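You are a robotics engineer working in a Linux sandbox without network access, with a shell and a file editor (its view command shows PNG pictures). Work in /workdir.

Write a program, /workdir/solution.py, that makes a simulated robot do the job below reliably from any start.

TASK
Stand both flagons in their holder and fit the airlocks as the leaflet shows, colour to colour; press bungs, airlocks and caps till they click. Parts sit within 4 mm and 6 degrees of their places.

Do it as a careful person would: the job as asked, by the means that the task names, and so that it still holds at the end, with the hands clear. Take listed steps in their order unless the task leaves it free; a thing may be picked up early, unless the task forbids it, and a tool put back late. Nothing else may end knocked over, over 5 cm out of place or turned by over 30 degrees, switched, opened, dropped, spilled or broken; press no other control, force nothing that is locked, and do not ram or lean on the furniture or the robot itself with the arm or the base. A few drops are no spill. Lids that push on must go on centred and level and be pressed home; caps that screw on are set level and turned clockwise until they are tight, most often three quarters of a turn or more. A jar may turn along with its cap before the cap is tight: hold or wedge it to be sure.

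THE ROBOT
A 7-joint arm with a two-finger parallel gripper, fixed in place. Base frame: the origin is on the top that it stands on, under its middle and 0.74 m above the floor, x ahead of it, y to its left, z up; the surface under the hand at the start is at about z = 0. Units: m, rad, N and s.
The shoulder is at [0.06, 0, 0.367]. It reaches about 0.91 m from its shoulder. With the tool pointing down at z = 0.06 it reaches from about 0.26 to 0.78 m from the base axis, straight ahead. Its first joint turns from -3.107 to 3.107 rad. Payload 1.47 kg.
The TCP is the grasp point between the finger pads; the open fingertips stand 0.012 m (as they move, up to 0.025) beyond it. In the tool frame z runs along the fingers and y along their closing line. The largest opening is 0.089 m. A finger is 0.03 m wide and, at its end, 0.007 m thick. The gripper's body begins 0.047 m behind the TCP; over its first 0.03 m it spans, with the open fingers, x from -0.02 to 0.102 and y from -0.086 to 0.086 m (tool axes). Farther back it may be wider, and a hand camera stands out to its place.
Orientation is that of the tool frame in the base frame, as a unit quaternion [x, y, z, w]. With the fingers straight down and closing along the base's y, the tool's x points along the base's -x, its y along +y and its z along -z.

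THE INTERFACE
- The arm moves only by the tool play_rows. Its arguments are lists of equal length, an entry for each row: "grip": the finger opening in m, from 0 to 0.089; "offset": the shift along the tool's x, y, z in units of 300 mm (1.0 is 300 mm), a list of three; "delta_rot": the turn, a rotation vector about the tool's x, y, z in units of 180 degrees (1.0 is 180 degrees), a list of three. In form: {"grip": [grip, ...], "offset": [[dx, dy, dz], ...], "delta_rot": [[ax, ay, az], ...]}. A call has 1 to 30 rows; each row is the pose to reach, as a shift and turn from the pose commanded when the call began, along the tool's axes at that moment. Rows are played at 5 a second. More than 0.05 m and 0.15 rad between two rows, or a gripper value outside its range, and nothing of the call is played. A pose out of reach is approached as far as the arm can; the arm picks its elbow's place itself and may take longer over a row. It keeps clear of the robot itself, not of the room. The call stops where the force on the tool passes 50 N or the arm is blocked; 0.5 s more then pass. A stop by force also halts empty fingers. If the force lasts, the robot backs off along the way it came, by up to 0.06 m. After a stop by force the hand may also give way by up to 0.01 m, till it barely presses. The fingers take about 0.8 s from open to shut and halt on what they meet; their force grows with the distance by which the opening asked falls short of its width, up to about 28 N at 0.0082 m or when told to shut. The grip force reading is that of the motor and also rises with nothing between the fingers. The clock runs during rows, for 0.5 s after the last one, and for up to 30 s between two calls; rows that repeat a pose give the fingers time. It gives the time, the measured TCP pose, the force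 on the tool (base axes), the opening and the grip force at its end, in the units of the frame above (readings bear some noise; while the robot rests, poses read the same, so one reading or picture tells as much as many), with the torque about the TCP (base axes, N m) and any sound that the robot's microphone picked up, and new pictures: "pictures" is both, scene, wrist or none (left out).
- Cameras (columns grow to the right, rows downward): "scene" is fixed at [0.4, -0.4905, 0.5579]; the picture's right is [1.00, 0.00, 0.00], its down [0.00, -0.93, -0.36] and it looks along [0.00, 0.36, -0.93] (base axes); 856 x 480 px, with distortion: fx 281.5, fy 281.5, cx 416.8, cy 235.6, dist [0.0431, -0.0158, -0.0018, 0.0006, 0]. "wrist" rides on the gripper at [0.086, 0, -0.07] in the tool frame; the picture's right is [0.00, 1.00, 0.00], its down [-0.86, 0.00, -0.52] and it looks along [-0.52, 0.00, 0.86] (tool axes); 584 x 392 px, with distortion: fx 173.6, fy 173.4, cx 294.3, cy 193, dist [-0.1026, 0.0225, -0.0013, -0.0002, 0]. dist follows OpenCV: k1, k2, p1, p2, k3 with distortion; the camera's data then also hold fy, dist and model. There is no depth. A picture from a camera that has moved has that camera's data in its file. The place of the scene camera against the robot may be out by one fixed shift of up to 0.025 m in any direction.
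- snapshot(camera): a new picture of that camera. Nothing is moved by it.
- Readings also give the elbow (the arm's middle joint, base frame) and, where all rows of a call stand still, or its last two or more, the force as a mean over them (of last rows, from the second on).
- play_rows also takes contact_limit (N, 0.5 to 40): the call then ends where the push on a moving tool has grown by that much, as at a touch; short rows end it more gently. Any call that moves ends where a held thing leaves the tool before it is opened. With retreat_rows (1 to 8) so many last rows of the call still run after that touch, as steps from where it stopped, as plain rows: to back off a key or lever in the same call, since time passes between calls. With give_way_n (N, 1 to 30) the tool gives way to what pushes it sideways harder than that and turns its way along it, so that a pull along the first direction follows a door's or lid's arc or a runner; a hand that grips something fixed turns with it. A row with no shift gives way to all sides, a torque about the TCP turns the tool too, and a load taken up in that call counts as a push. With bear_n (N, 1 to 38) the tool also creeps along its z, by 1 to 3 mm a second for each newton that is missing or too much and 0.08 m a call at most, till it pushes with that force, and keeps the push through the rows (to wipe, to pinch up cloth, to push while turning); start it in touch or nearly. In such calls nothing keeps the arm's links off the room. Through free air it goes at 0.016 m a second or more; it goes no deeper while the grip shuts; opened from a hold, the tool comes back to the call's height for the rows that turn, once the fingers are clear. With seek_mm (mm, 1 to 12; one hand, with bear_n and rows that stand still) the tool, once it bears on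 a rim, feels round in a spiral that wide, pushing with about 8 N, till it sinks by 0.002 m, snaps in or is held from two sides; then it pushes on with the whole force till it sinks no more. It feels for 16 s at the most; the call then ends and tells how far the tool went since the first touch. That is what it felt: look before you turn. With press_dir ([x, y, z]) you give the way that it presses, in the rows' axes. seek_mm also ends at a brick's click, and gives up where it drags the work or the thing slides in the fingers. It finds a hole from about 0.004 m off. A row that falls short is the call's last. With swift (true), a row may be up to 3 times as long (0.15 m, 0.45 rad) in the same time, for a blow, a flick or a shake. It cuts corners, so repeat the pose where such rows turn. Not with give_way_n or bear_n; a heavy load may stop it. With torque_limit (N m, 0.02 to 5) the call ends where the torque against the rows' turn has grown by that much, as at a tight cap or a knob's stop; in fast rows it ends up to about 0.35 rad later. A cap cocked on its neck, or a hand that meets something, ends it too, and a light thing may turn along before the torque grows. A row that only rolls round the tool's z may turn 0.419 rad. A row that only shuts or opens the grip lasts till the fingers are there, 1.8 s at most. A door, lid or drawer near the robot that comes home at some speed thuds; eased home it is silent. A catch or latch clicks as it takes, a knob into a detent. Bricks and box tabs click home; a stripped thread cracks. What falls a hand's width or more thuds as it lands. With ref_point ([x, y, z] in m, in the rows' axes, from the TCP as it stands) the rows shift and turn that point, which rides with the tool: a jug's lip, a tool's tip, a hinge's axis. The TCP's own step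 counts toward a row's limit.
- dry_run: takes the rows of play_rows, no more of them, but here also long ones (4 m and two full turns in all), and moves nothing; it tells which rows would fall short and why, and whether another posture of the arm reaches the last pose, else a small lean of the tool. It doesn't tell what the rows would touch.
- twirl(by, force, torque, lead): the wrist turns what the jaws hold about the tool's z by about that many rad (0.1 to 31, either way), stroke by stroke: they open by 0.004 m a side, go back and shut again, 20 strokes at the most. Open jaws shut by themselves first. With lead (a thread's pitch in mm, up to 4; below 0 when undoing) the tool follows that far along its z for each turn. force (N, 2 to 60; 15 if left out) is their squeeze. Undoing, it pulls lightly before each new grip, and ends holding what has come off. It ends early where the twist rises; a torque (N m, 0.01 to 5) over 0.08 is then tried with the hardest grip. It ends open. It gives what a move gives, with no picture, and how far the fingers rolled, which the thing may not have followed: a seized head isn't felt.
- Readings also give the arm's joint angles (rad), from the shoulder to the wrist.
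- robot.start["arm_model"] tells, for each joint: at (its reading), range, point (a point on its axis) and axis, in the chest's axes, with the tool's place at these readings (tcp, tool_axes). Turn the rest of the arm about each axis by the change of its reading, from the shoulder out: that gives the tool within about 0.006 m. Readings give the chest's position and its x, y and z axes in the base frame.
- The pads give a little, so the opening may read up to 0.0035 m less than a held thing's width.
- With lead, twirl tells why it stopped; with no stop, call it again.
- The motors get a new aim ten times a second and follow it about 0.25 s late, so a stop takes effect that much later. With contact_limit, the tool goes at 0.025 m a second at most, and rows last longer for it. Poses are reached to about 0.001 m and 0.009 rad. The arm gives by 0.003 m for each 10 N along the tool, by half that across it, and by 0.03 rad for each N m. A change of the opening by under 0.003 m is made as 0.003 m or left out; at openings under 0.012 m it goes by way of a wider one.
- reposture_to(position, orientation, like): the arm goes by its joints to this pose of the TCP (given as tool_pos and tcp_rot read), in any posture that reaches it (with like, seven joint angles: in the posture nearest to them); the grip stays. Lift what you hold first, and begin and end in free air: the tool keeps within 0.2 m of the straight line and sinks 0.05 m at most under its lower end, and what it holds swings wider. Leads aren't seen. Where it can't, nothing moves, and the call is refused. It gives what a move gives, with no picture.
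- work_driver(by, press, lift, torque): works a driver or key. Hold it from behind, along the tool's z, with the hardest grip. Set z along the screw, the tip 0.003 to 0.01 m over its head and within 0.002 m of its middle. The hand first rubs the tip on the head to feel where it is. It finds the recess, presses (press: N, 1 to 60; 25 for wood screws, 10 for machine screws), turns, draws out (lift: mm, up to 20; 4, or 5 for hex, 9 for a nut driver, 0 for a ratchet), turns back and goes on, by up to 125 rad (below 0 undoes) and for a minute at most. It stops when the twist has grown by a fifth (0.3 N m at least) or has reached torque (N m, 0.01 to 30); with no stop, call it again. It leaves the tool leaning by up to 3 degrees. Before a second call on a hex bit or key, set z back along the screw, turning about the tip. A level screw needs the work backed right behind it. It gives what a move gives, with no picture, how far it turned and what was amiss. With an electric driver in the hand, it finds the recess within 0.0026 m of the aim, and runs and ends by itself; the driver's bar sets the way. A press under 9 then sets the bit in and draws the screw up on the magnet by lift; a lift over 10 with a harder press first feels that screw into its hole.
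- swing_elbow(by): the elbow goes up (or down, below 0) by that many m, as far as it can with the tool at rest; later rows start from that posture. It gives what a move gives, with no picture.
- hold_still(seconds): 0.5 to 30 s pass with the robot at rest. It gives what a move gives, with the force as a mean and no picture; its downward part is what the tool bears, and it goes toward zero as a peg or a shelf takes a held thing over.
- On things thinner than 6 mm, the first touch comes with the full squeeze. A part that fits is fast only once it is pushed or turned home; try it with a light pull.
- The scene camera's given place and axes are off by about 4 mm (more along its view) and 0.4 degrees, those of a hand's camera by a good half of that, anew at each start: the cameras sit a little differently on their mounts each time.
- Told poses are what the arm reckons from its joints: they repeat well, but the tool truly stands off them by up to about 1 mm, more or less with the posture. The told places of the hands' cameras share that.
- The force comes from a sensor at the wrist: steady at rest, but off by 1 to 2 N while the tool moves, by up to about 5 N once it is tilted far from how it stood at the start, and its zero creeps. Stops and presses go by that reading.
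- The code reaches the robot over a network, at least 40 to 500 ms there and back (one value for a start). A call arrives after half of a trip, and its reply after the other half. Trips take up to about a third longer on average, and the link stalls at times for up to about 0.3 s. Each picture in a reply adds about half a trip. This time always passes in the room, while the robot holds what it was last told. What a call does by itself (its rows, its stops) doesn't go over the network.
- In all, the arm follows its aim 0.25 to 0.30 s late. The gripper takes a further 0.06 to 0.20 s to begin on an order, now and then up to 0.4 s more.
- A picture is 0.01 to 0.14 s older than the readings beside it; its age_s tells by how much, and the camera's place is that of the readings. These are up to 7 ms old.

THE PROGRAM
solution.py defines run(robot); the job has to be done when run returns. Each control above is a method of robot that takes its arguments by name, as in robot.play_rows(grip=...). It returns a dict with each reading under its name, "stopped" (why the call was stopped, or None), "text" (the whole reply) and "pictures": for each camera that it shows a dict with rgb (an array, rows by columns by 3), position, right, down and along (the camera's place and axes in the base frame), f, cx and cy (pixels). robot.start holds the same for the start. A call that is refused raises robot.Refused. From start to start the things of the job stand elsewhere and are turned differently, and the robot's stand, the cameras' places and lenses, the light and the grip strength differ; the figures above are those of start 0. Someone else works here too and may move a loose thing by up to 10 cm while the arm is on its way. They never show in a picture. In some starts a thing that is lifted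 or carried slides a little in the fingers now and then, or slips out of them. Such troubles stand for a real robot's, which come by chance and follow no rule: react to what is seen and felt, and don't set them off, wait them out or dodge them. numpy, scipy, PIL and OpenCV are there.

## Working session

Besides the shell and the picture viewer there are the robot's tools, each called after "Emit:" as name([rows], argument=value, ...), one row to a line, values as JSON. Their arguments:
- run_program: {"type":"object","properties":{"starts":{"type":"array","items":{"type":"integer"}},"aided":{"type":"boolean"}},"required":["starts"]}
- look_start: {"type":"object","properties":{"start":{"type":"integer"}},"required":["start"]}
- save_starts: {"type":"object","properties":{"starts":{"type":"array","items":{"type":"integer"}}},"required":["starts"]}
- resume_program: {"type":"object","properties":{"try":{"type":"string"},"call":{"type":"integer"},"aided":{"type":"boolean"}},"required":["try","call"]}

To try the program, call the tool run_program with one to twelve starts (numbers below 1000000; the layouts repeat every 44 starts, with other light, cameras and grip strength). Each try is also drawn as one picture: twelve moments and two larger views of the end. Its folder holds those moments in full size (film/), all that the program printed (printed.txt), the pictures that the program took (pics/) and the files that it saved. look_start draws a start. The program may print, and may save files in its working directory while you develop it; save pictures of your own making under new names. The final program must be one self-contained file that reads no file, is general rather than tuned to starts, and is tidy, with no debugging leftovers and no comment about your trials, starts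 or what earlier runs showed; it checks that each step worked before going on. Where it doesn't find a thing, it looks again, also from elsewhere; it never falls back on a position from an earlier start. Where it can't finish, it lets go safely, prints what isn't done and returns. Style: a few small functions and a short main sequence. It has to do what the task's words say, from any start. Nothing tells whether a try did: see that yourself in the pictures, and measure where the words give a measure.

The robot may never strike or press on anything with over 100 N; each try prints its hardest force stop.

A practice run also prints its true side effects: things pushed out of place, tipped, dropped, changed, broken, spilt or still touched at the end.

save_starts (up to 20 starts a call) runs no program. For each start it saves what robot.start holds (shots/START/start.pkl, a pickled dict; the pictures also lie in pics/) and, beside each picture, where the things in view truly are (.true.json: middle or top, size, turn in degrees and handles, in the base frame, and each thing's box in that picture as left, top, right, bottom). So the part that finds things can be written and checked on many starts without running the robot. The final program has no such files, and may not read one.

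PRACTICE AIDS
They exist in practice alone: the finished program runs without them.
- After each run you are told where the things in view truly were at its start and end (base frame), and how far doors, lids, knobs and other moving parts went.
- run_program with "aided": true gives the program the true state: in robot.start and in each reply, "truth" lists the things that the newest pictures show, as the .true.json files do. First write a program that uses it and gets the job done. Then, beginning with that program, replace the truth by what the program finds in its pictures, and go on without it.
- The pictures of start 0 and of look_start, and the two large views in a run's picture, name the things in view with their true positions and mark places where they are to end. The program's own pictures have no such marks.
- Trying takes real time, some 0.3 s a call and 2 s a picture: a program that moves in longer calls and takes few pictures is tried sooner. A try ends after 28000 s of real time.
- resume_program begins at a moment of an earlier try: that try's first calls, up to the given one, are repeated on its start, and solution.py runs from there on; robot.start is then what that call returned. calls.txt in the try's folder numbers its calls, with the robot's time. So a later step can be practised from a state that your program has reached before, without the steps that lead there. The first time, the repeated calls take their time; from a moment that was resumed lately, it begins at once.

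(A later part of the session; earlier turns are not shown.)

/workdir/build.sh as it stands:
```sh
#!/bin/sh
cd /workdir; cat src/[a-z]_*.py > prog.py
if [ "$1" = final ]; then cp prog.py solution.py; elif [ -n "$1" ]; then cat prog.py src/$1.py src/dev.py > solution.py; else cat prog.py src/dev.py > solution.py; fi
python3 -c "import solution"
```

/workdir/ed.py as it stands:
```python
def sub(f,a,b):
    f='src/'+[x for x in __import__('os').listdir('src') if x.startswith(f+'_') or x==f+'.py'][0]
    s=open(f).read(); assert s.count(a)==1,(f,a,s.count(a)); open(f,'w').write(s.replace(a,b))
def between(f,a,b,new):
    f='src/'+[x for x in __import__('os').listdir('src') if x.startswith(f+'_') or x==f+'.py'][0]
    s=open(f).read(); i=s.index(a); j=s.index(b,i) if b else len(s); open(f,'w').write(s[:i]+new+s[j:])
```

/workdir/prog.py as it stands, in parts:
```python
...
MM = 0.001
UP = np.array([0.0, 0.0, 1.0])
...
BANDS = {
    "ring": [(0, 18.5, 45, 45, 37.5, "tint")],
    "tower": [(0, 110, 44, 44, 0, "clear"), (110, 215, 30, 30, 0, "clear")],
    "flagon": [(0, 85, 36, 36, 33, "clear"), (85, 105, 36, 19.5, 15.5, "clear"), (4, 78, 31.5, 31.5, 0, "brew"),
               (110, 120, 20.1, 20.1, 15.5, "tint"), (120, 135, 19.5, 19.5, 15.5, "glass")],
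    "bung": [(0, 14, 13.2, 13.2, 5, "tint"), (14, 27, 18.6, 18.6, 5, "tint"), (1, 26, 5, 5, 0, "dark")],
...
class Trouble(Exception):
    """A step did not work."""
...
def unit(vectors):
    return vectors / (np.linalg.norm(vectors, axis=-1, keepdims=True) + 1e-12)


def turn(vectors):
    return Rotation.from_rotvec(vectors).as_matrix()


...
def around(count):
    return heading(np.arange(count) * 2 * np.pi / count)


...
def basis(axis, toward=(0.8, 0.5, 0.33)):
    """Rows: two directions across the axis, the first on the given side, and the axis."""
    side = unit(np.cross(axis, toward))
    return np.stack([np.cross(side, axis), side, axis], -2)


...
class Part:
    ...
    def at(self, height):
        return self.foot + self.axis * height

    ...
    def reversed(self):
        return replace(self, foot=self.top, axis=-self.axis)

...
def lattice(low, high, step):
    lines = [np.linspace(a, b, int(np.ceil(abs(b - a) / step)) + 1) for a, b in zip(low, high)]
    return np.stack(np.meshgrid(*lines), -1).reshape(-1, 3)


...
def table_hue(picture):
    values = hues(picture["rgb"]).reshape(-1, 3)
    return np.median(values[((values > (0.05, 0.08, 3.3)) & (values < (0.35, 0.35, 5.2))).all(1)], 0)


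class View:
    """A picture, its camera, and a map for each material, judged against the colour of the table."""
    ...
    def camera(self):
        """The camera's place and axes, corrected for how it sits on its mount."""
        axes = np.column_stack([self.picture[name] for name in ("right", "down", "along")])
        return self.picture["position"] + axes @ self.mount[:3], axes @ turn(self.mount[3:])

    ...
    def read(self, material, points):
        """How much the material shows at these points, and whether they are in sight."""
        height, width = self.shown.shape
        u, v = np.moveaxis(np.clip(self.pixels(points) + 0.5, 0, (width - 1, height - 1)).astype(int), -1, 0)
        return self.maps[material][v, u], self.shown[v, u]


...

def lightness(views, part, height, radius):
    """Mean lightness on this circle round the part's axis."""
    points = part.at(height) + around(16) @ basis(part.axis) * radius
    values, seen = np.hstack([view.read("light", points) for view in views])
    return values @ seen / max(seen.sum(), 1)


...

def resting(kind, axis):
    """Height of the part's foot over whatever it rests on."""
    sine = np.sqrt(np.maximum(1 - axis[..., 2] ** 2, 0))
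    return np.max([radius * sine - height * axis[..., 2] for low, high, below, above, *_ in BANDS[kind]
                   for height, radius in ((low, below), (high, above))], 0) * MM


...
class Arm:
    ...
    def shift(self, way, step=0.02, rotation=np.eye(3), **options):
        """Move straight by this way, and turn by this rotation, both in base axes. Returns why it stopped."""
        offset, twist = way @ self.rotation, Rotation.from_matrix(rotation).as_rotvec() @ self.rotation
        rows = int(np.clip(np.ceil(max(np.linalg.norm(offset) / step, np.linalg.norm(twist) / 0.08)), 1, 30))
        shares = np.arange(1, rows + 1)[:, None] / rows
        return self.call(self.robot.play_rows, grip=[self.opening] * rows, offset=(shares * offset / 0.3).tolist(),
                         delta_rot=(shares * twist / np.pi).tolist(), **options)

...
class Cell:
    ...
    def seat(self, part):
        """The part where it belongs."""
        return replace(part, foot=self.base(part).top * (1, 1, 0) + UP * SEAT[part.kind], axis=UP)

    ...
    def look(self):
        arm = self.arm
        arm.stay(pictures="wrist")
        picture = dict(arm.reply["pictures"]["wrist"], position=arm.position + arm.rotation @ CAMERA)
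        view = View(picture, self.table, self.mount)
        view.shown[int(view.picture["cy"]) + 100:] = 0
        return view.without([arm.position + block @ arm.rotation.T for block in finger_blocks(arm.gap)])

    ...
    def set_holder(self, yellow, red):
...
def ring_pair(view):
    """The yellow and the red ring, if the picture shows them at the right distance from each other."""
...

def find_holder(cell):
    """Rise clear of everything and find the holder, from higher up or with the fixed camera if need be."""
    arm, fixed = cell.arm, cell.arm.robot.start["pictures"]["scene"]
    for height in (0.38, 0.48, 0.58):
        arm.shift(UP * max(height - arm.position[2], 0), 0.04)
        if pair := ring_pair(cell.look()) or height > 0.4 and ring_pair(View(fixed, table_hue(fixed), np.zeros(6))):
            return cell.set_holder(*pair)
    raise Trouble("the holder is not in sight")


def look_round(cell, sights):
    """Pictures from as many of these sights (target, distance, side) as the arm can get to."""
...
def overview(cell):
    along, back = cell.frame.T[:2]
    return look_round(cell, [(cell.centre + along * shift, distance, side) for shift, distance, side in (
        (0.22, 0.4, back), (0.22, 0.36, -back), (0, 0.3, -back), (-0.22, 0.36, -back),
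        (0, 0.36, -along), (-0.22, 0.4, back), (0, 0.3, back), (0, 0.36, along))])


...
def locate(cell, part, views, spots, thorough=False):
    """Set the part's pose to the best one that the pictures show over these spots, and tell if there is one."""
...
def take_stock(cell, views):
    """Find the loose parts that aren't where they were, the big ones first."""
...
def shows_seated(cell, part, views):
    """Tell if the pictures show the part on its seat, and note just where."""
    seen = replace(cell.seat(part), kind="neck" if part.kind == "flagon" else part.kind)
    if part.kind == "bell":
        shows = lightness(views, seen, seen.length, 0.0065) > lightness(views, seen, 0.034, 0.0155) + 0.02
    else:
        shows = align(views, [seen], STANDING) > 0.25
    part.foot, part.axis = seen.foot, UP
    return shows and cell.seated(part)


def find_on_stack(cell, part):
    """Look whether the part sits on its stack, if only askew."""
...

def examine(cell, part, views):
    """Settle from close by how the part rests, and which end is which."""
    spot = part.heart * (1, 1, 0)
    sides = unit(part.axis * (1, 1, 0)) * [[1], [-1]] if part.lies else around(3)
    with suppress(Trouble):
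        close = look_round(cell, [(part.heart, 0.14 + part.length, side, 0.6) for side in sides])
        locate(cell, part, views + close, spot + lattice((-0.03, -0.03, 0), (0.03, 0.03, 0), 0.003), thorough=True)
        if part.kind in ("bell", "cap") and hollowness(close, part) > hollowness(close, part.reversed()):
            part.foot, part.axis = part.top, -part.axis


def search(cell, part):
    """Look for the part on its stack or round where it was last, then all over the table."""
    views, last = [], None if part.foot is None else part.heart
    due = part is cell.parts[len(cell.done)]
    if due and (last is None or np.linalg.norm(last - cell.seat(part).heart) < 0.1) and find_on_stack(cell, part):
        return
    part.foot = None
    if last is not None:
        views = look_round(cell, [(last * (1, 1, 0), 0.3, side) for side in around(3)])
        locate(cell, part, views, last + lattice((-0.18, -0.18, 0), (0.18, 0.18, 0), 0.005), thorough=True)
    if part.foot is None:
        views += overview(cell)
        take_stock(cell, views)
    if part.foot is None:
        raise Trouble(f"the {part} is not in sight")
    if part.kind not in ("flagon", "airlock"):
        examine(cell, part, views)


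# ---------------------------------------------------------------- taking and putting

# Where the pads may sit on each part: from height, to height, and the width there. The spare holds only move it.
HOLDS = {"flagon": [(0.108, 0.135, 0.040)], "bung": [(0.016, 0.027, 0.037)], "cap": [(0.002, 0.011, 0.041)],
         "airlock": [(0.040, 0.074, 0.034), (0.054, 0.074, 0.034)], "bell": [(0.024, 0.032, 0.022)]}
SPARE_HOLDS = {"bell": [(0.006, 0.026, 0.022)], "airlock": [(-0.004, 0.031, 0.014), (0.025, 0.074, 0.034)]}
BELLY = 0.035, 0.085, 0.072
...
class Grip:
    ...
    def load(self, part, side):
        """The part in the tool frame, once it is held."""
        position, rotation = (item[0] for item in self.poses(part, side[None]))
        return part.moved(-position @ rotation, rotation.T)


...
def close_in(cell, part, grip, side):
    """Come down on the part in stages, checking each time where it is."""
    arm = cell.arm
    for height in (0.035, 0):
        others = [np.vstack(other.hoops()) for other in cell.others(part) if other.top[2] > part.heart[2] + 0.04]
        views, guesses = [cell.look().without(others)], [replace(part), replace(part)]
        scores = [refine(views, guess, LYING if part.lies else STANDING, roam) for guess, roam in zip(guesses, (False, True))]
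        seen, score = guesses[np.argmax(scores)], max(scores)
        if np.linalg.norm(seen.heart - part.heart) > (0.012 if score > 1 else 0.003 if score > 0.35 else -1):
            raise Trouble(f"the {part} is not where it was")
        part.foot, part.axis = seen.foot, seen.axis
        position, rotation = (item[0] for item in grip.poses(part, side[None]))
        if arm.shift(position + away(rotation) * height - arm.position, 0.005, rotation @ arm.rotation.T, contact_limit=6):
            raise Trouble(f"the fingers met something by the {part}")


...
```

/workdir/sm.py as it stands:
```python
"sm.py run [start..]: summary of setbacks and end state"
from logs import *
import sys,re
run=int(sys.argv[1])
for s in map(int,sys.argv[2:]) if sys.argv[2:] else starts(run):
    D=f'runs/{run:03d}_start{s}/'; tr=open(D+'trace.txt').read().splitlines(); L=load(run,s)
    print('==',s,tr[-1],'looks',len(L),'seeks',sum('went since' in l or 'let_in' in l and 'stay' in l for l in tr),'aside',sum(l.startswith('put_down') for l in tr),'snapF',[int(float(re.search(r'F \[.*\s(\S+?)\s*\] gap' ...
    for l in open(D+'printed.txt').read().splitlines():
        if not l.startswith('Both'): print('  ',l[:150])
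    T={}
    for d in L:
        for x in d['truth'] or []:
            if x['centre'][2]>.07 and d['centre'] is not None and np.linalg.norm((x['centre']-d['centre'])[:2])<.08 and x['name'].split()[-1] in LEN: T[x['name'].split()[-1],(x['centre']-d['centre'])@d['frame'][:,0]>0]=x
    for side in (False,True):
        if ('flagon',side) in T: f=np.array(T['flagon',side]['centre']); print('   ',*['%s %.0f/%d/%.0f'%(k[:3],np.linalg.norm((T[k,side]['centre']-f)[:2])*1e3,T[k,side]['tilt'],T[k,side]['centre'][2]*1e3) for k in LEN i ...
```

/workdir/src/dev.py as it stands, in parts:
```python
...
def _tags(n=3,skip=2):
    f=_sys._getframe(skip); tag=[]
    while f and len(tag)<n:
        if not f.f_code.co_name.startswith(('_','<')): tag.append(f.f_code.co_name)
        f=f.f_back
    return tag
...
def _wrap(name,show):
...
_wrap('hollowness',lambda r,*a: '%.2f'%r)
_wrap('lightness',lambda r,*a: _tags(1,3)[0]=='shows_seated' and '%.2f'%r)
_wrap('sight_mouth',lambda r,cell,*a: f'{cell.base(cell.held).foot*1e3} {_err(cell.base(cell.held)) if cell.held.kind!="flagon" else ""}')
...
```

View /workdir/v/a.jpg

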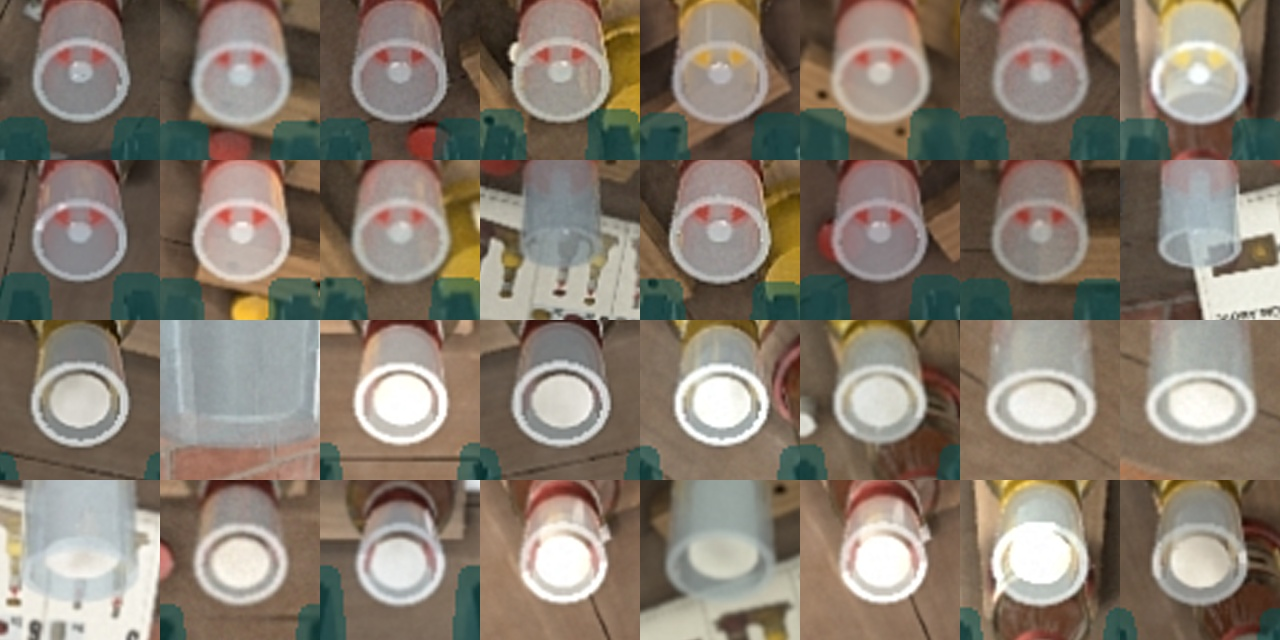

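```bash
cd /workdir && python3 - <<'E'
from ed import *
between('b','def lightness(','def resting(','''def steepest(views, part):
    return max(views, key=lambda view: unit(view.camera()[0] - part.top) @ part.axis)


def lightness(view, part, height, radii):
    """Lightness on these circles round the part's axis, in a row for each spoke."""
    return view.read("light", part.at(height) + around(24)[:, None] @ basis(part.axis) * np.reshape(radii, (-1, 1)))[0]


def hollowness(views, part):
    """How much a rim stands out round a darker middle at the top of a bell or cap. Middling if the top isn't seen."""
    view, radius = steepest(views, part), BANDS[part.kind][0][2] * MM
    if unit(view.camera()[0] - part.top) @ part.axis < 0.3:
        return 0.15
    rim = lightness(view, part, part.length, np.linspace(radius - 0.003, radius, 7)).max(1)
    return np.percentile(rim, 25) - lightness(view, part, part.length, radius / 2).mean()


''')
sub('f','''        shows = lightness(views, seen, seen.length, 0.0065) > lightness(views, seen, 0.034, 0.0155) + 0.02
''','''        view = steepest(views, seen)
        cup_rim = np.median(lightness(view, seen, 0.034, 0.0155))
        shows = np.percentile(lightness(view, seen, seen.length, (0.0035, 0.0065)), 20) > cup_rim - 0.03
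''')
between('f','def examine(',None,'''def examine(cell, part, views):
    """Settle from close by how a small part rests and which end is which. Tells if it shows there at all."""
    if part.kind in ("flagon", "airlock"):
        return True
    spots = part.heart + lattice((-0.03, -0.03, 0), (0.03, 0.03, 0), 0.003)
    sides = unit(part.axis * (1, 1, 0)) * [[1], [-1]] if part.lies else around(3)
    try:
        close = look_round(cell, [(part.heart, 0.14 + part.length, side, 0.6) for side in sides])
    except Trouble:
        return True
    found = locate(cell, part, views + close, spots, thorough=True)
    if part.kind in ("bell", "cap") and hollowness(close, part) > hollowness(close, part.reversed()):
        part.foot, part.axis = part.top, -part.axis
    return found


def search(cell, part):
    """Look for the part on its stack or round where it was last, then all over the table."""
    views, last = [], None if part.foot is None else part.heart
    due = part is cell.parts[len(cell.done)]
    if due and (last is None or np.linalg.norm(last - cell.seat(part).heart) < 0.1) and find_on_stack(cell, part):
        return
    if last is not None:
        views = look_round(cell, [(last * (1, 1, 0), 0.3, side) for side in around(3)])
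        spots = last + lattice((-0.18, -0.18, 0), (0.18, 0.18, 0), 0.005)
        if locate(cell, part, views, spots, thorough=True) and examine(cell, part, views):
            return
    part.foot = None
    views += overview(cell)
    take_stock(cell, views)
    if part.foot is None:
        raise Trouble(f"the {part} is not in sight")
    examine(cell, part, views)


''')
sub('g','''        seen, score = guesses[np.argmax(scores)], max(scores)
        if np.linalg.norm(seen.heart - part.heart) > (0.012 if score > 1 else 0.003 if score > 0.35 else -1):
''','''        moves = np.linalg.norm([guess.heart - part.heart for guess in guesses], axis=1)
        seen, score, move = max(zip(guesses, scores, moves), key=lambda entry: entry[1] - 40 * entry[2])
        if move > (0.012 if score > 1 else 0.003 if score > 0.35 else -1):
''')
sub('dev','''_wrap('lightness',lambda r,*a: _tags(1,3)[0]=='shows_seated' and '%.2f'%r)''','''_wrap('lightness',lambda r,*a: _tags(1,3)[0]=='shows_seated' and '%.2f %.2f'%(np.median(r),np.percentile(r,20)))''')
E
./build.sh; sed -n '/^def look_round/,/^def overview/p' prog.py
```

```text
def look_round(cell, sights):
    """Pictures from as many of these sights (target, distance, side) as the arm can get to."""
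    views = []
    for sight in sights:
        with suppress(Trouble):
            views.append(cell.look_at(*sight))
    if len(views) < 2:
        raise Trouble("the arm cannot look round")
    return views


def overview(cell):
```

```bash
cd /workdir && python3 - <<'E'
from ed import *
sub('f','''        return
    if last is not None:
''','''        return
    part.foot = None
    if last is not None:
''')
between('f','def find_holder(','def look_round(','''def find_holder(cell):
    """Rise clear of everything and find the holder: if need be from higher up, turned round, or with the fixed camera."""
    arm, fixed = cell.arm, cell.arm.robot.start["pictures"]["scene"]
    for height, twist in ((0.38, 0), (0.48, 0), (0.56, 1.5), (0.56, 1.5)):
        arm.shift(UP * max(height - arm.position[2], 0), 0.04, turn(UP * twist * np.sign(arm.joints[6])))
        if pair := ring_pair(cell.look()) or height > 0.4 and ring_pair(View(fixed, table_hue(fixed), np.zeros(6))):
            return cell.set_holder(*pair)
    raise Trouble("the holder is not in sight")


''')
E
./build.sh; python3 -c "
import pickle
s=pickle.load(open('shots/0/start.pkl','rb')); m=s['arm_model']; print(m['axis'][6], m['tool_axes'])"
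```

```text
[0.0007, 0.0001, -1.0] [[-1.0, 0.0, -0.0007], [0.0, 1.0, 0.0001], [0.0007, 0.0001, -1.0]]
```

Emit:
run_program(starts=[63,69,70,75,76,77,78,79,80,81,82,83], aided=true)

```text
start 63: the program ran to its end; ended at 1005 s after 446 calls; force stops 0; side effects: none; picture: runs/031_start63/film.png
truly, at the start (base frame, m): flower brew flagon middle [0.205, -0.27, 0.068], turned 131.0 degrees; airlock bell middle [0.258, -0.593, 0.016], turned -128.0 degrees; root brew flagon middle [0.154, -0.666, 0.068], turned -104.0 degrees; airlock bell middle [0.21, -0.366, 0.016], turned -44.0 degrees; yellow bung middle [0.022, -0.751, 0.014], turned -21.0 degrees; yellow airlock middle [0.018, -0.579, 0.017], turned 36.0 degrees; yellow airlock cap middle [0.249, -0.758, 0.006], turned 62.0 degrees; red bung middle [-0.081, -0.509, 0.014], turned 169.0 degrees; red airlock middle [0.001, -0.654, 0.017], turned -29.0 degrees; red airlock cap middle [-0.032, -0.245, 0.006], turned 103.0 degrees; airlock leaflet middle [-0.218, -0.392, 0.133], turned 89.0 degrees; airlock block middle [-0.017, -0.46, 0.017], turned 90.0 degrees
truly, at the end (base frame, m): flower brew flagon middle [0.108, -0.522, 0.08], turned 146.0 degrees; airlock bell middle [0.258, -0.593, 0.016], turned -128.0 degrees; root brew flagon middle [0.108, -0.397, 0.08], turned -164.0 degrees; airlock bell middle [0.21, -0.366, 0.016], turned -44.0 degrees; yellow bung middle [0.347, -0.537, 0.017], turned -149.0 degrees; yellow airlock middle [0.018, -0.579, 0.017], turned 36.0 degrees; yellow airlock cap middle [0.249, -0.758, 0.006], turned 62.0 degrees; red bung middle [-0.081, -0.509, 0.014], turned 169.0 degrees; red airlock middle [0.001, -0.654, 0.017], turned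 -29.0 degrees; red airlock cap middle [-0.032, -0.245, 0.006], turned 103.0 degrees; airlock block middle [-0.017, -0.46, 0.017], turned 90.0 degrees; airlock leaflet middle [-0.218, -0.392, 0.133], turned 89.0 degrees; leaf blotter middle [0.063, -0.842, 0.016], turned 180.0 degrees; short slatted rest middle [0.063, -0.885, 0.007], turned 90.0 degrees; corrugated card middle [0.063, -0.928, 0.016], turned 180.0 degrees
Setback: the arm was stopped on its way (the held thing left the tool; the commanded pose is now the measured one).
Setback: there is no room to take the yellow bung.
Setback: there is no room to take the yellow bung.
Setback: there is no room to take the yellow bung.
Setback: there is no room to take the yellow bung.
Setback: there is no room to take the yellow bung.
Setback: there is no room to take the yellow bung.
Setback: there is no room to take the yellow bung.
Stopped after too many setbacks. Not done: yellow bung, red bung, yellow airlock, red airlock, yellow bell, red bell, yellow cap, red cap

start 69: the program ran to its end; ended at 796 s after 402 calls; force stops 0; side effects: none; picture: runs/031_start69/film.png
truly, at the start (base frame, m): flower brew flagon middle [0.812, 0.235, 0.068], turned -6.0 degrees; airlock bell middle [0.449, 0.418, 0.016], turned -76.0 degrees; root brew flagon middle [0.258, 0.235, 0.068], turned 116.0 degrees; airlock bell middle [0.73, 0.398, 0.016], turned 75.0 degrees; yellow bung middle [0.357, 0.274, 0.014], turned 149.0 degrees; yellow airlock middle [0.82, 0.156, 0.017], turned 169.0 degrees; yellow airlock cap middle [0.442, 0.081, 0.006], turned 134.0 degrees; red bung middle [0.721, 0.085, 0.014], turned 154.0 degrees; red airlock middle [0.449, 0.343, 0.016], turned 55.0 degrees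; red airlock cap middle [0.541, 0.091, 0.006], turned 37.0 degrees; airlock block middle [0.54, 0.367, 0.017], turned 0.0 degrees; airlock leaflet middle [0.569, 0.58, 0.133], turned -2.0 degrees; leaf blotter middle [0.158, 0.287, 0.016], turned 90.0 degrees
truly, at the end (base frame, m): flower brew flagon middle [0.477, 0.242, 0.08], turned 24.0 degrees; airlock bell middle [0.599, 0.24, 0.196], turned -31.0 degrees; root brew flagon middle [0.602, 0.242, 0.08], turned 144.0 degrees; airlock bell middle [0.477, 0.243, 0.196], turned 14.0 degrees; yellow bung middle [0.477, 0.242, 0.147], turned 149.0 degrees; yellow airlock middle [0.477, 0.242, 0.177], turned 111.0 degrees; yellow airlock cap middle [0.477, 0.242, 0.212], turned 178.0 degrees; red bung middle [0.602, 0.242, 0.147], turned 171.0 degrees; red airlock middle [0.602, 0.242, 0.177], turned 17.0 degrees; red airlock cap middle [0.602, 0.242, 0.212], turned 67.0 degrees; airlock block middle [0.54, 0.367, 0.017], turned 0.0 degrees; airlock leaflet middle [0.569, 0.58, 0.133], turned -2.0 degrees
Setback: the red flagon did not come up (stopped in row 5: the held thing left the tool; the commanded pose is now the measured one).
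Both flagons stand in the holder with their airlocks fitted.

start 70: the program ran to its end; ended at 581 s after 271 calls; force stops 0; side effects: none; picture: runs/031_start70/film.png
truly, at the start (base frame, m): flower brew flagon middle [0.237, -0.136, 0.068], turned 174.0 degrees; airlock bell middle [0.483, 0.331, 0.016], turned -154.0 degrees; root brew flagon middle [0.626, 0.26, 0.068], turned 70.0 degrees; airlock bell middle [0.286, 0.008, 0.016], turned -21.0 degrees; yellow bung middle [0.754, 0.13, 0.014], turned -99.0 degrees; yellow airlock middle [0.401, 0.17, 0.017], turned -151.0 degrees; yellow airlock cap middle [0.434, 0.39, 0.006], turned 94.0 degrees; red bung middle [0.417, -0.073, 0.014], turned 122.0 degrees; red airlock middle [0.48, 0.036, 0.017], turned -47.0 degrees; red airlock cap middle [0.286, 0.161, 0.006], turned 44.0 degrees; airlock block middle [0.514, -0.005, 0.017], turned -135.0 degrees; airlock leaflet middle [0.611, -0.143, 0.133], turned -135.0 degrees; leaf blotter middle [0.728, 0.322, 0.016], turned -45.0 degrees
truly, at the end (base frame, m): flower brew flagon middle [0.469, 0.127, 0.08], turned 173.0 degrees; airlock bell middle [0.483, 0.331, 0.016], turned -154.0 degrees; root brew flagon middle [0.381, 0.039, 0.08], turned -4.0 degrees; airlock bell middle [0.286, 0.008, 0.016], turned -21.0 degrees; yellow bung middle [0.789, 0.055, 0.014], turned -101.0 degrees; yellow airlock middle [0.37, 0.283, 0.016], turned -120.0 degrees; yellow airlock cap middle [0.434, 0.39, 0.006], turned 94.0 degrees; red bung middle [0.417, -0.073, 0.014], turned 122.0 degrees; red airlock middle [0.283, -0.284, 0.017], turned -150.0 degrees; red airlock cap middle [0.286, 0.161, 0.006], turned 44.0 degrees;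 leaf blotter middle [0.728, 0.322, 0.016], turned -45.0 degrees; short slatted rest middle [0.758, 0.352, 0.007], turned -135.0 degrees; corrugated card middle [0.788, 0.383, 0.016], turned -45.0 degrees; airlock leaflet middle [0.611, -0.143, 0.133], turned -135.0 degrees; airlock block middle [0.514, -0.005, 0.017], turned -135.0 degrees; wing nut middle [0.917, 0.433, 0.009], turned -120.0 degrees
Setback: the yellow bung is not where it was.
Setback: there is no room to take the yellow bung.
Setback: there is no room to take the yellow bung.
Setback: there is no room to take the yellow bung.
Setback: there is no room to take the yellow bung.
Setback: there is no room to take the yellow bung.
Setback: there is no room to take the yellow bung.
Setback: there is no room to take the yellow bung.
Stopped after too many setbacks. Not done: yellow bung, red bung, yellow airlock, red airlock, yellow bell, red bell, yellow cap, red cap

start 75: the program ran to its end; ended at 749 s after 348 calls; force stops 0; side effects: none; picture: runs/031_start75/film.png
truly, at the start (base frame, m): flower brew flagon middle [0.27, 0.127, 0.068], turned -114.0 degrees; airlock bell middle [0.442, -0.421, 0.016], turned 15.0 degrees; root brew flagon middle [0.576, -0.155, 0.068], turned -163.0 degrees; airlock bell middle [0.352, -0.302, 0.016], turned -65.0 degrees; yellow bung middle [0.523, -0.47, 0.014], turned 10.0 degrees; yellow airlock middle [0.318, -0.072, 0.017], turned 170.0 degrees; yellow airlock cap middle [0.485, -0.349, 0.006], turned 126.0 degrees; red bung middle [0.443, -0.145, 0.014], turned -88.0 degrees; red airlock middle [0.289, -0.401, 0.017], turned 147.0 degrees; red airlock cap middle [0.349, 0.034, 0.006], turned 70.0 degrees; airlock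 leaflet middle [0.107, -0.423, 0.133], turned 135.0 degrees; airlock block middle [0.278, -0.302, 0.017], turned 135.0 degrees
truly, at the end (base frame, m): flower brew flagon middle [0.41, -0.259, 0.08], turned -116.0 degrees; root brew flagon middle [0.322, -0.17, 0.08], turned -133.0 degrees; yellow bung middle [0.41, -0.259, 0.147], turned 11.0 degrees; yellow airlock middle [0.41, -0.259, 0.177], turned 45.0 degrees; yellow airlock cap middle [0.41, -0.259, 0.212], turned 170.0 degrees; red bung middle [0.322, -0.17, 0.147], turned -75.0 degrees; red airlock middle [0.322, -0.17, 0.177], turned -142.0 degrees; red airlock cap middle [0.322, -0.17, 0.212], turned 40.0 degrees; airlock block middle [0.278, -0.302, 0.017], turned 135.0 degrees; airlock leaflet middle [0.107, -0.423, 0.133], turned 135.0 degrees
Both flagons stand in the holder with their airlocks fitted.

start 76: the program ran to its end; ended at 734 s after 346 calls; force stops 0; side effects: none; picture: runs/031_start76/film.png
truly, at the start (base frame, m): flower brew flagon middle [0.302, -0.403, 0.068], turned 60.0 degrees; airlock bell middle [-0.033, -0.649, 0.016], turned 157.0 degrees; root brew flagon middle [0.298, -0.688, 0.068], turned -4.0 degrees; airlock bell middle [0.052, -0.361, 0.016], turned -154.0 degrees; yellow bung middle [0.046, -0.572, 0.014], turned 111.0 degrees; yellow airlock middle [0.157, -0.641, 0.017], turned -130.0 degrees; yellow airlock cap middle [0.047, -0.685, 0.006], turned 55.0 degrees; red bung middle [0.323, -0.487, 0.014], turned 86.0 degrees; red airlock middle [0.122, -0.756, 0.017], turned -71.0 degrees; red airlock cap middle [0.06, -0.254, 0.006], turned 53.0 degrees; airlock block middle [0.033, -0.46, 0.017], turned 90.0 degrees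; airlock leaflet middle [-0.165, -0.4, 0.133], turned 95.0 degrees
truly, at the end (base frame, m): flower brew flagon middle [0.157, -0.523, 0.08], turned 61.0 degrees; root brew flagon middle [0.158, -0.399, 0.08], turned -79.0 degrees; yellow bung middle [0.157, -0.523, 0.147], turned 109.0 degrees; yellow airlock middle [0.157, -0.523, 0.177], turned -75.0 degrees; yellow airlock cap middle [0.157, -0.523, 0.212], turned 116.0 degrees; red bung middle [0.158, -0.399, 0.147], turned 40.0 degrees; red airlock middle [0.158, -0.399, 0.177], turned -172.0 degrees; red airlock cap middle [0.158, -0.399, 0.212], turned 114.0 degrees; airlock block middle [0.033, -0.46, 0.017], turned 90.0 degrees; airlock leaflet middle [-0.165, -0.4, 0.133], turned 95.0 degrees
Both flagons stand in the holder with their airlocks fitted.

start 77: the program ran to its end; ended at 633 s after 347 calls; force stops 0; side effects: none; picture: runs/031_start77/film.png
truly, at the start (base frame, m): flower brew flagon middle [0.443, -0.316, 0.068], turned 151.0 degrees; airlock bell middle [0.131, -0.595, 0.016], turned 56.0 degrees; root brew flagon middle [0.076, -0.726, 0.068], turned -61.0 degrees; airlock bell middle [0.213, -0.25, 0.016], turned -160.0 degrees; yellow bung middle [0.267, -0.654, 0.014], turned -25.0 degrees; yellow airlock middle [0.304, -0.381, 0.017], turned -141.0 degrees; yellow airlock cap middle [0.319, -0.481, 0.006], turned -123.0 degrees; red bung middle [0.304, -0.302, 0.014], turned -148.0 degrees; red airlock middle [0.186, -0.667, 0.017], turned -113.0 degrees; red airlock cap middle [0.156, -0.276, 0.006], turned 77.0 degrees; airlock leaflet middle [-0.073, -0.403, 0.133], turned 84.0 degrees; airlock block middle [0.083, -0.46, 0.017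], turned 90.0 degrees
truly, at the end (base frame, m): flower brew flagon middle [0.208, -0.523, 0.08], turned 150.0 degrees; root brew flagon middle [0.207, -0.398, 0.08], turned -91.0 degrees; yellow bung middle [0.208, -0.523, 0.147], turned -27.0 degrees; yellow airlock middle [0.208, -0.523, 0.177], turned -156.0 degrees; yellow airlock cap middle [0.208, -0.523, 0.212], turned -123.0 degrees; red bung middle [0.207, -0.398, 0.147], turned -148.0 degrees; red airlock middle [0.207, -0.398, 0.177], turned 166.0 degrees; red airlock cap middle [0.207, -0.398, 0.212], turned 60.0 degrees; airlock block middle [0.083, -0.46, 0.017], turned 90.0 degrees; airlock leaflet middle [-0.073, -0.403, 0.133], turned 84.0 degrees
Both flagons stand in the holder with their airlocks fitted.

start 78: the program ran to its end; ended at 579 s after 325 calls; force stops 0; side effects: none; picture: runs/031_start78/film.png
truly, at the start (base frame, m): flower brew flagon middle [0.469, -0.114, 0.068], turned -148.0 degrees; airlock bell middle [0.534, 0.369, 0.016], turned 19.0 degrees; root brew flagon middle [0.695, 0.277, 0.068], turned -134.0 degrees; airlock bell middle [0.262, 0.088, 0.016], turned -131.0 degrees; yellow bung middle [0.444, 0.277, 0.014], turned 29.0 degrees; yellow airlock middle [0.421, 0.212, 0.017], turned -51.0 degrees; yellow airlock cap middle [0.671, 0.161, 0.006], turned -127.0 degrees; red bung middle [0.313, 0.135, 0.014], turned 70.0 degrees; red airlock middle [0.465, 0.343, 0.017], turned 179.0 degrees; red airlock cap middle [0.37, -0.069, 0.006], turned 4.0 degrees; airlock block middle [0.585, 0.066, 0.017], turned -135.0 degrees; airlock leaflet middle [0.734, -0.088, 0.133], turned -134.0 degrees
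truly, at the end (base frame, m): flower brew flagon middle [0.541, 0.198, 0.08], turned -90.0 degrees; airlock bell middle [0.54, 0.198, 0.196], turned 1.0 degrees; root brew flagon middle [0.452, 0.11, 0.08], turned -134.0 degrees; airlock bell middle [0.454, 0.11, 0.196], turned -100.0 degrees; yellow bung middle [0.541, 0.198, 0.147], turned 28.0 degrees; yellow airlock middle [0.541, 0.198, 0.177], turned -61.0 degrees; yellow airlock cap middle [0.541, 0.198, 0.212], turned -83.0 degrees; red bung middle [0.452, 0.11, 0.147], turned 86.0 degrees; red airlock middle [0.452, 0.11, 0.177], turned 120.0 degrees; red airlock cap middle [0.452, 0.11, 0.212], turned 4.0 degrees; airlock block middle [0.585, 0.066, 0.017], turned -135.0 degrees; airlock leaflet middle [0.734, -0.088, 0.133], turned -134.0 degrees
Both flagons stand in the holder with their airlocks fitted.

start 79: the program ran to its end; ended at 716 s after 347 calls; force stops 0; side effects: none; picture: runs/031_start79/film.png
truly, at the start (base frame, m): flower brew flagon middle [0.742, 0.143, 0.068], turned 179.0 degrees; airlock bell middle [0.302, 0.265, 0.016], turned -174.0 degrees; root brew flagon middle [0.465, 0.119, 0.068], turned 58.0 degrees; airlock bell middle [0.481, 0.305, 0.016], turned -62.0 degrees; yellow bung middle [0.337, 0.132, 0.014], turned 58.0 degrees; yellow airlock middle [0.326, 0.411, 0.017], turned 177.0 degrees; yellow airlock cap middle [0.374, 0.303, 0.006], turned 26.0 degrees; red bung middle [0.56, 0.102, 0.014], turned 177.0 degrees; red airlock middle [0.67, 0.42, 0.017], turned 35.0 degrees; red airlock cap middle [0.761, 0.261, 0.006], turned 36.0 degrees; leaf blotter middle [0.158, 0.287, 0.016], turned 90.0 degrees; short slatted rest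 middle [0.115, 0.287, 0.007], turned 0.0 degrees; corrugated card middle [0.072, 0.287, 0.016], turned 90.0 degrees; wing nut middle [-0.055, 0.342, 0.009], turned 15.0 degrees; leaf press leaflet middle [-0.13, 0.571, 0.133], turned 0.0 degrees; press base middle [-0.1, 0.232, 0.027], turned 0.0 degrees
truly, at the end (base frame, m): flower brew flagon middle [0.479, 0.242, 0.08], turned 165.0 degrees; airlock bell middle [0.602, 0.242, 0.196], turned -151.0 degrees; root brew flagon middle [0.602, 0.242, 0.08], turned 102.0 degrees; airlock bell middle [0.48, 0.242, 0.196], turned -14.0 degrees; yellow bung middle [0.479, 0.242, 0.147], turned 90.0 degrees; yellow airlock middle [0.479, 0.242, 0.177], turned 150.0 degrees; yellow airlock cap middle [0.479, 0.242, 0.212], turned -20.0 degrees; red bung middle [0.602, 0.242, 0.147], turned -153.0 degrees; red airlock middle [0.602, 0.242, 0.177], turned 120.0 degrees; red airlock cap middle [0.602, 0.242, 0.212], turned 81.0 degrees; airlock block middle [0.54, 0.367, 0.017], turned 0.0 degrees; airlock leaflet middle [0.549, 0.57, 0.133], turned 0.0 degrees
Both flagons stand in the holder with their airlocks fitted.

start 80: the program ran to its end; ended at 613 s after 348 calls; force stops 0; side effects: none; picture: runs/031_start80/film.png
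truly, at the start (base frame, m): flower brew flagon middle [0.476, -0.115, 0.068], turned 146.0 degrees; airlock bell middle [0.648, -0.141, 0.016], turned 18.0 degrees; root brew flagon middle [0.63, -0.403, 0.068], turned -58.0 degrees; airlock bell middle [0.201, -0.174, 0.016], turned -153.0 degrees; yellow bung middle [0.646, -0.2, 0.014], turned -121.0 degrees; yellow airlock middle [0.345, -0.108, 0.017], turned 98.0 degrees; yellow airlock cap middle [0.721, -0.162, 0.006], turned 93.0 degrees; red bung middle [0.283, -0.181, 0.014], turned 165.0 degrees; red airlock middle [0.23, -0.448, 0.017], turned -108.0 degrees; red airlock cap middle [0.257, -0.279, 0.006], turned 76.0 degrees; airlock block middle [0.46, -0.367, 0.017], turned -180.0 degrees; airlock leaflet middle [0.359, -0.576, 0.133], turned -178.0 degrees
truly, at the end (base frame, m): flower brew flagon middle [0.523, -0.242, 0.08], turned 147.0 degrees; airlock bell middle [0.525, -0.241, 0.196], turned 34.0 degrees; root brew flagon middle [0.397, -0.241, 0.08], turned 16.0 degrees; airlock bell middle [0.4, -0.242, 0.196], turned -90.0 degrees; yellow bung middle [0.523, -0.242, 0.147], turned -106.0 degrees; yellow airlock middle [0.523, -0.242, 0.177], turned -120.0 degrees; yellow airlock cap middle [0.523, -0.242, 0.212], turned 33.0 degrees; red bung middle [0.397, -0.241, 0.147], turned 150.0 degrees; red airlock middle [0.397, -0.241, 0.177], turned -136.0 degrees; red airlock cap middle [0.397, -0.241, 0.212], turned 136.0 degrees; airlock block middle [0.46, -0.367, 0.017], turned -180.0 degrees; airlock leaflet middle [0.359, -0.576, 0.133], turned -178.0 degrees
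Both flagons stand in the holder with their airlocks fitted.

start 81: the program ran to its end; ended at 643 s after 345 calls; force stops 0; side effects: none; picture: runs/031_start81/film.png
truly, at the start (base frame, m): flower brew flagon middle [0.049, -0.255, 0.068], turned 111.0 degrees; airlock bell middle [0.294, -0.558, 0.016], turned -18.0 degrees; root brew flagon middle [0.057, -0.71, 0.068], turned -59.0 degrees; airlock bell middle [0.278, -0.46, 0.016], turned -1.0 degrees; yellow bung middle [0.349, -0.677, 0.014], turned -52.0 degrees; yellow airlock middle [-0.07, -0.559, 0.017], turned -166.0 degrees; yellow airlock cap middle [0.345, -0.519, 0.006], turned 18.0 degrees; red bung middle [0.238, -0.398, 0.014], turned -91.0 degrees; red airlock middle [0.253, -0.544, 0.017], turned -164.0 degrees; red airlock cap middle [-0.006, -0.35, 0.006], turned 167.0 degrees; airlock block middle [-0.017, -0.46, 0.017], turned 90.0 degrees; airlock leaflet middle [-0.233, -0.458, 0.133], turned 91.0 degrees
truly, at the end (base frame, m): flower brew flagon middle [0.109, -0.522, 0.08], turned 66.0 degrees; airlock bell middle [0.108, -0.399, 0.196], turned 15.0 degrees; root brew flagon middle [0.107, -0.398, 0.08], turned -116.0 degrees; yellow bung middle [0.109, -0.522, 0.147], turned -97.0 degrees; yellow airlock middle [0.109, -0.522, 0.177], turned -179.0 degrees; yellow airlock cap middle [0.109, -0.522, 0.212], turned 26.0 degrees; red bung middle [0.107, -0.398, 0.147], turned -121.0 degrees; red airlock middle [0.107, -0.398, 0.177], turned 90.0 degrees; red airlock cap middle [0.107, -0.398, 0.212], turned -148.0 degrees; airlock block middle [-0.017, -0.46, 0.017], turned 90.0 degrees; airlock leaflet middle [-0.233, -0.458, 0.133],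 turned 91.0 degrees
Both flagons stand in the holder with their airlocks fitted.

start 82: the program ran to its end; ended at 704 s after 321 calls; force stops 0; side effects: none; picture: runs/031_start82/film.png
truly, at the start (base frame, m): flower brew flagon middle [0.057, -0.268, 0.068], turned 134.0 degrees; airlock bell middle [0.295, -0.58, 0.016], turned -56.0 degrees; root brew flagon middle [0.458, -0.411, 0.068], turned 126.0 degrees; airlock bell middle [0.185, -0.243, 0.016], turned -87.0 degrees; yellow bung middle [0.404, -0.52, 0.014], turned 177.0 degrees; yellow airlock middle [0.083, -0.411, 0.017], turned -2.0 degrees; yellow airlock cap middle [0.333, -0.369, 0.006], turned -17.0 degrees; red bung middle [0.278, -0.33, 0.014], turned 115.0 degrees; red airlock middle [0.22, -0.617, 0.017], turned 80.0 degrees; red airlock cap middle [0.009, -0.415, 0.006], turned 134.0 degrees; airlock block middle [0.132, -0.484, 0.017], turned 128.0 degrees; airlock leaflet middle [0.041, -0.688, 0.133], turned 141.0 degrees
truly, at the end (base frame, m): flower brew flagon middle [0.269, -0.471, 0.08], turned -166.0 degrees; airlock bell middle [0.182, -0.382, 0.196], turned -69.0 degrees; root brew flagon middle [0.181, -0.382, 0.08], turned 82.0 degrees; yellow bung middle [0.269, -0.471, 0.147], turned 148.0 degrees; yellow airlock middle [0.269, -0.471, 0.177], turned 15.0 degrees; yellow airlock cap middle [0.269, -0.471, 0.212], turned -60.0 degrees; red bung middle [0.181, -0.382, 0.147], turned 117.0 degrees; red airlock middle [0.181, -0.382, 0.177], turned 5.0 degrees; red airlock cap middle [0.181, -0.382, 0.212], turned 137.0 degrees; airlock block middle [0.132, -0.484, 0.017], turned 128.0 degrees; airlock leaflet middle [0.041,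 -0.688, 0.133], turned 141.0 degrees
Both flagons stand in the holder with their airlocks fitted.

start 83: the program ran to its end; ended at 888 s after 410 calls; force stops 0; side effects: none; picture: runs/031_start83/film.png
truly, at the start (base frame, m): flower brew flagon middle [0.195, -0.269, 0.068], turned -177.0 degrees; airlock bell middle [0.485, -0.094, 0.016], turned 114.0 degrees; root brew flagon middle [0.69, -0.313, 0.068], turned -54.0 degrees; airlock bell middle [0.434, -0.126, 0.016], turned 103.0 degrees; yellow bung middle [0.735, -0.148, 0.014], turned -84.0 degrees; yellow airlock middle [0.418, -0.322, 0.017], turned 4.0 degrees; yellow airlock cap middle [0.664, -0.109, 0.006], turned 143.0 degrees; red bung middle [0.284, -0.109, 0.014], turned -126.0 degrees; red airlock middle [0.319, -0.332, 0.017], turned 123.0 degrees; red airlock cap middle [0.567, -0.397, 0.006], turned 73.0 degrees
truly, at the end (base frame, m): flower brew flagon middle [0.523, -0.241, 0.08], turned -103.0 degrees; airlock bell middle [0.399, -0.242, 0.196], turned 116.0 degrees; root brew flagon middle [0.398, -0.243, 0.08], turned -114.0 degrees; airlock bell middle [0.523, -0.242, 0.196], turned 120.0 degrees; yellow bung middle [0.523, -0.241, 0.147], turned -150.0 degrees; yellow airlock middle [0.523, -0.241, 0.177], turned -98.0 degrees; yellow airlock cap middle [0.523, -0.241, 0.212], turned 97.0 degrees; red bung middle [0.398, -0.243, 0.147], turned -95.0 degrees; red airlock middle [0.398, -0.243, 0.177], turned -110.0 degrees; red airlock cap middle [0.398, -0.243, 0.212], turned 133.0 degrees; airlock block middle [0.46, -0.367, 0.017], turned -180.0 degrees; airlock leaflet middle [0.328, -0.55, 0.133], turned -180.0 degrees
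Setback: the yellow bell is not where it was.
Setback: the yellow bell did not come up (stopped in row 5: the held thing left the tool; the commanded pose is now the measured one).
Both flagons stand in the holder with their airlocks fitted.
```

```bash
cd /workdir; python3 sm.py 31 | grep -v "Setback\|^    fla"; for s in 63 70; do grep "^search\|^choose_grip" runs/031_start$s/trace.txt | tail -n 8 | cut -c1-150; done; sed -i 's/if (g.play<.02) and g.flip==1: print(.    %.0f low %.0f %s.%(np.degrees(g.lean),g.low\*1e3,g.manner\[-4:\])/if (g.play<.02): print("    %.0f %+d low %.0f %s"%(np.degrees(g.lean),g.flip,g.low*1e3,g.manner[-4:])/' t_why.py; timeout 200 python3 t_why.py 31 63 -1 2;  timeout 200 python3 t_why.py 31 70 -1 2
```

```text
== 63 real 1236 cpu 277 looks 126 seeks 0 aside 0 snapF []
   Stopped after too many setbacks. Not done: yellow bung, red bung, yellow airlock, red airlock, yellow bell, red bell, yellow cap, red cap
== 69 real 1104 cpu 91 looks 70 seeks 5 aside 2 snapF [16, 32, 29, 32, 11, 14]
== 70 real 876 cpu 176 looks 71 seeks 1 aside 2 snapF []
   Stopped after too many setbacks. Not done: yellow bung, red bung, yellow airlock, red airlock, yellow bell, red bell, yellow cap, red cap
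== 75 real 1085 cpu 84 looks 60 seeks 7 aside 1 snapF [28, 30, 25, 29, 25, 17]
== 76 real 1055 cpu 77 looks 60 seeks 5 aside 1 snapF [23, 22, 30, 21, 15, 17]
== 77 real 964 cpu 81 looks 61 seeks 5 aside 1 snapF [26, 26, 23, 24, 12, 19]
== 78 real 865 cpu 64 looks 55 seeks 6 aside 0 snapF [21, 3, 26, 2, 5, 22]
== 79 real 1000 cpu 75 looks 63 seeks 3 aside 1 snapF [18, 13, 21, 28, 14, 12]
== 80 real 907 cpu 69 looks 60 seeks 2 aside 1 snapF [25, 26, 25, 24, 19, 23]
== 81 real 931 cpu 75 looks 60 seeks 6 aside 1 snapF [25, 32, 25, 19, 23, 13]
== 82 real 1014 cpu 75 looks 55 seeks 7 aside 0 snapF [22, 31, 25, 23, 14, 15]
== 83 real 1201 cpu 93 looks 76 seeks 5 aside 1 snapF [21, 30, 26, 28, 13, 23]
choose_grip yellow bung none
choose_grip yellow bung none
search yellow bung ok [  94.1 -514.5   24. ] [-0.9  0.4 -0. ] err [-265.    28.4    6.4] truetilt 65
choose_grip yellow bung none
choose_grip yellow bung none
choose_grip yellow bung none
choose_grip yellow bung none
choose_grip yellow bung none
search yellow bung ok [788.7  54.9  -0. ] [0. 0. 1.] err [-0.3 -0.1 -0.5] truetilt 0
choose_grip yellow bung none
choose_grip yellow bung none
choose_grip yellow bung none
search yellow bung ok [789.2  54.7  -0. ] [0. 0. 1.] err [ 0.2 -0.3 -0.5] truetilt 0
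choose_grip yellow bung none
choose_grip yellow bung none
choose_grip yellow bung none
yellow bung [ 0.087 -0.504  0.   ] [0. 0. 1.] [ 0.108 -0.46   0.   ]
goal [ 0.108 -0.522  0.133] [0. 0. 1.]
    0 +1 low 16  top ringyellow -3, yellow flagon -28
    15 +1 low 16  top ringyellow -3, yellow flagon -31
    15 -1 low 16  top ringyellow -3, yellow flagon -31
    30 +1 low 16  top ringyellow -2, yellow flagon -27
    30 -1 low 16  top ringyellow -2, yellow flagon -27
    45 +1 low 16  top ringyellow -3, yellow flagon -31
    45 -1 low 16  top ringyellow -3, yellow flagon -31
goal [ 0.288 -0.46   0.   ] [0. 0. 1.]
    0 +1 low 16  top ringyellow -3, yellow flagon -28
    15 +1 low 16  top ringyellow -3, yellow flagon -31
    15 -1 low 16  top ringyellow -3, yellow flagon -31
    30 +1 low 16  top ringyellow -2, yellow flagon -27
    30 -1 low 16  top ringyellow -2, yellow flagon -27
    45 +1 low 16  top ringyellow -3, yellow flagon -31
    45 -1 low 16  top ringyellow -3, yellow flagon -31
goal [ 0.274 -0.46   0.019] [1. 0. 0.]
    52 +1 low 16  top ringyellow -3, yellow flagon -27
    52 -1 low 16  top table/col -5, yellow flagon -27
    45 +1 low 16  top ringyellow -3, yellow flagon -28
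    45 -1 low 16  top ringyellow -3, yellow flagon -28
    60 +1 low 16  top ringyellow -3, yellow flagon -28
    60 -1 low 16  top table/col -22, yellow flagon -28
    75 +1 low 16  top table/col -12, yellow flagon -28
    75 -1 low 16  top table/col -52
    90 +1 low 16  top table/col -41
    90 -1 low 16  top table/col -78
yellow bung [ 0.788  0.055 -0.   ] [0. 0. 1.] [0.425 0.083 0.   ]
goal [0.468 0.128 0.133] [0. 0. 1.]
    0 +1 low 16  top IK h0 -1.00
    15 +1 low 16  top IK h0 -1.00
    15 -1 low 16  top IK h0 -1.00
    30 +1 low 16  top IK h0 -1.00
    30 -1 low 16  top IK h0 -1.00
    45 +1 low 16  top IK h0 -1.00
    45 -1 low 16  top IK h0 -1.00
goal [ 0.311 -0.143  0.   ] [0. 0. 1.]
    0 +1 low 16  top IK h0 -1.00
    15 +1 low 16  top IK h0 -1.00
    15 -1 low 16  top IK h0 -1.00
    30 +1 low 16  top IK h0 -1.00
    30 -1 low 16  top IK h0 -1.00
    45 +1 low 16  top IK h0 -1.00
    45 -1 low 16  top IK h0 -1.00
goal [ 0.298 -0.143  0.019] [1. 0. 0.]
    52 +1 low 16  top IK h0 -1.00
    52 -1 low 16  top IK h0 -1.00
    45 +1 low 16  top IK h0 -1.00
    45 -1 low 16  top IK h0 -1.00
    60 +1 low 16  top IK h0 -1.00
    60 -1 low 16  top IK h0 -1.00
    75 +1 low 16  top IK h0 -1.00
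    75 -1 low 16  top IK h0 -1.00
    90 +1 low 16  top IK h0 -1.00
    90 -1 low 16  top IK h0 -1.00
```

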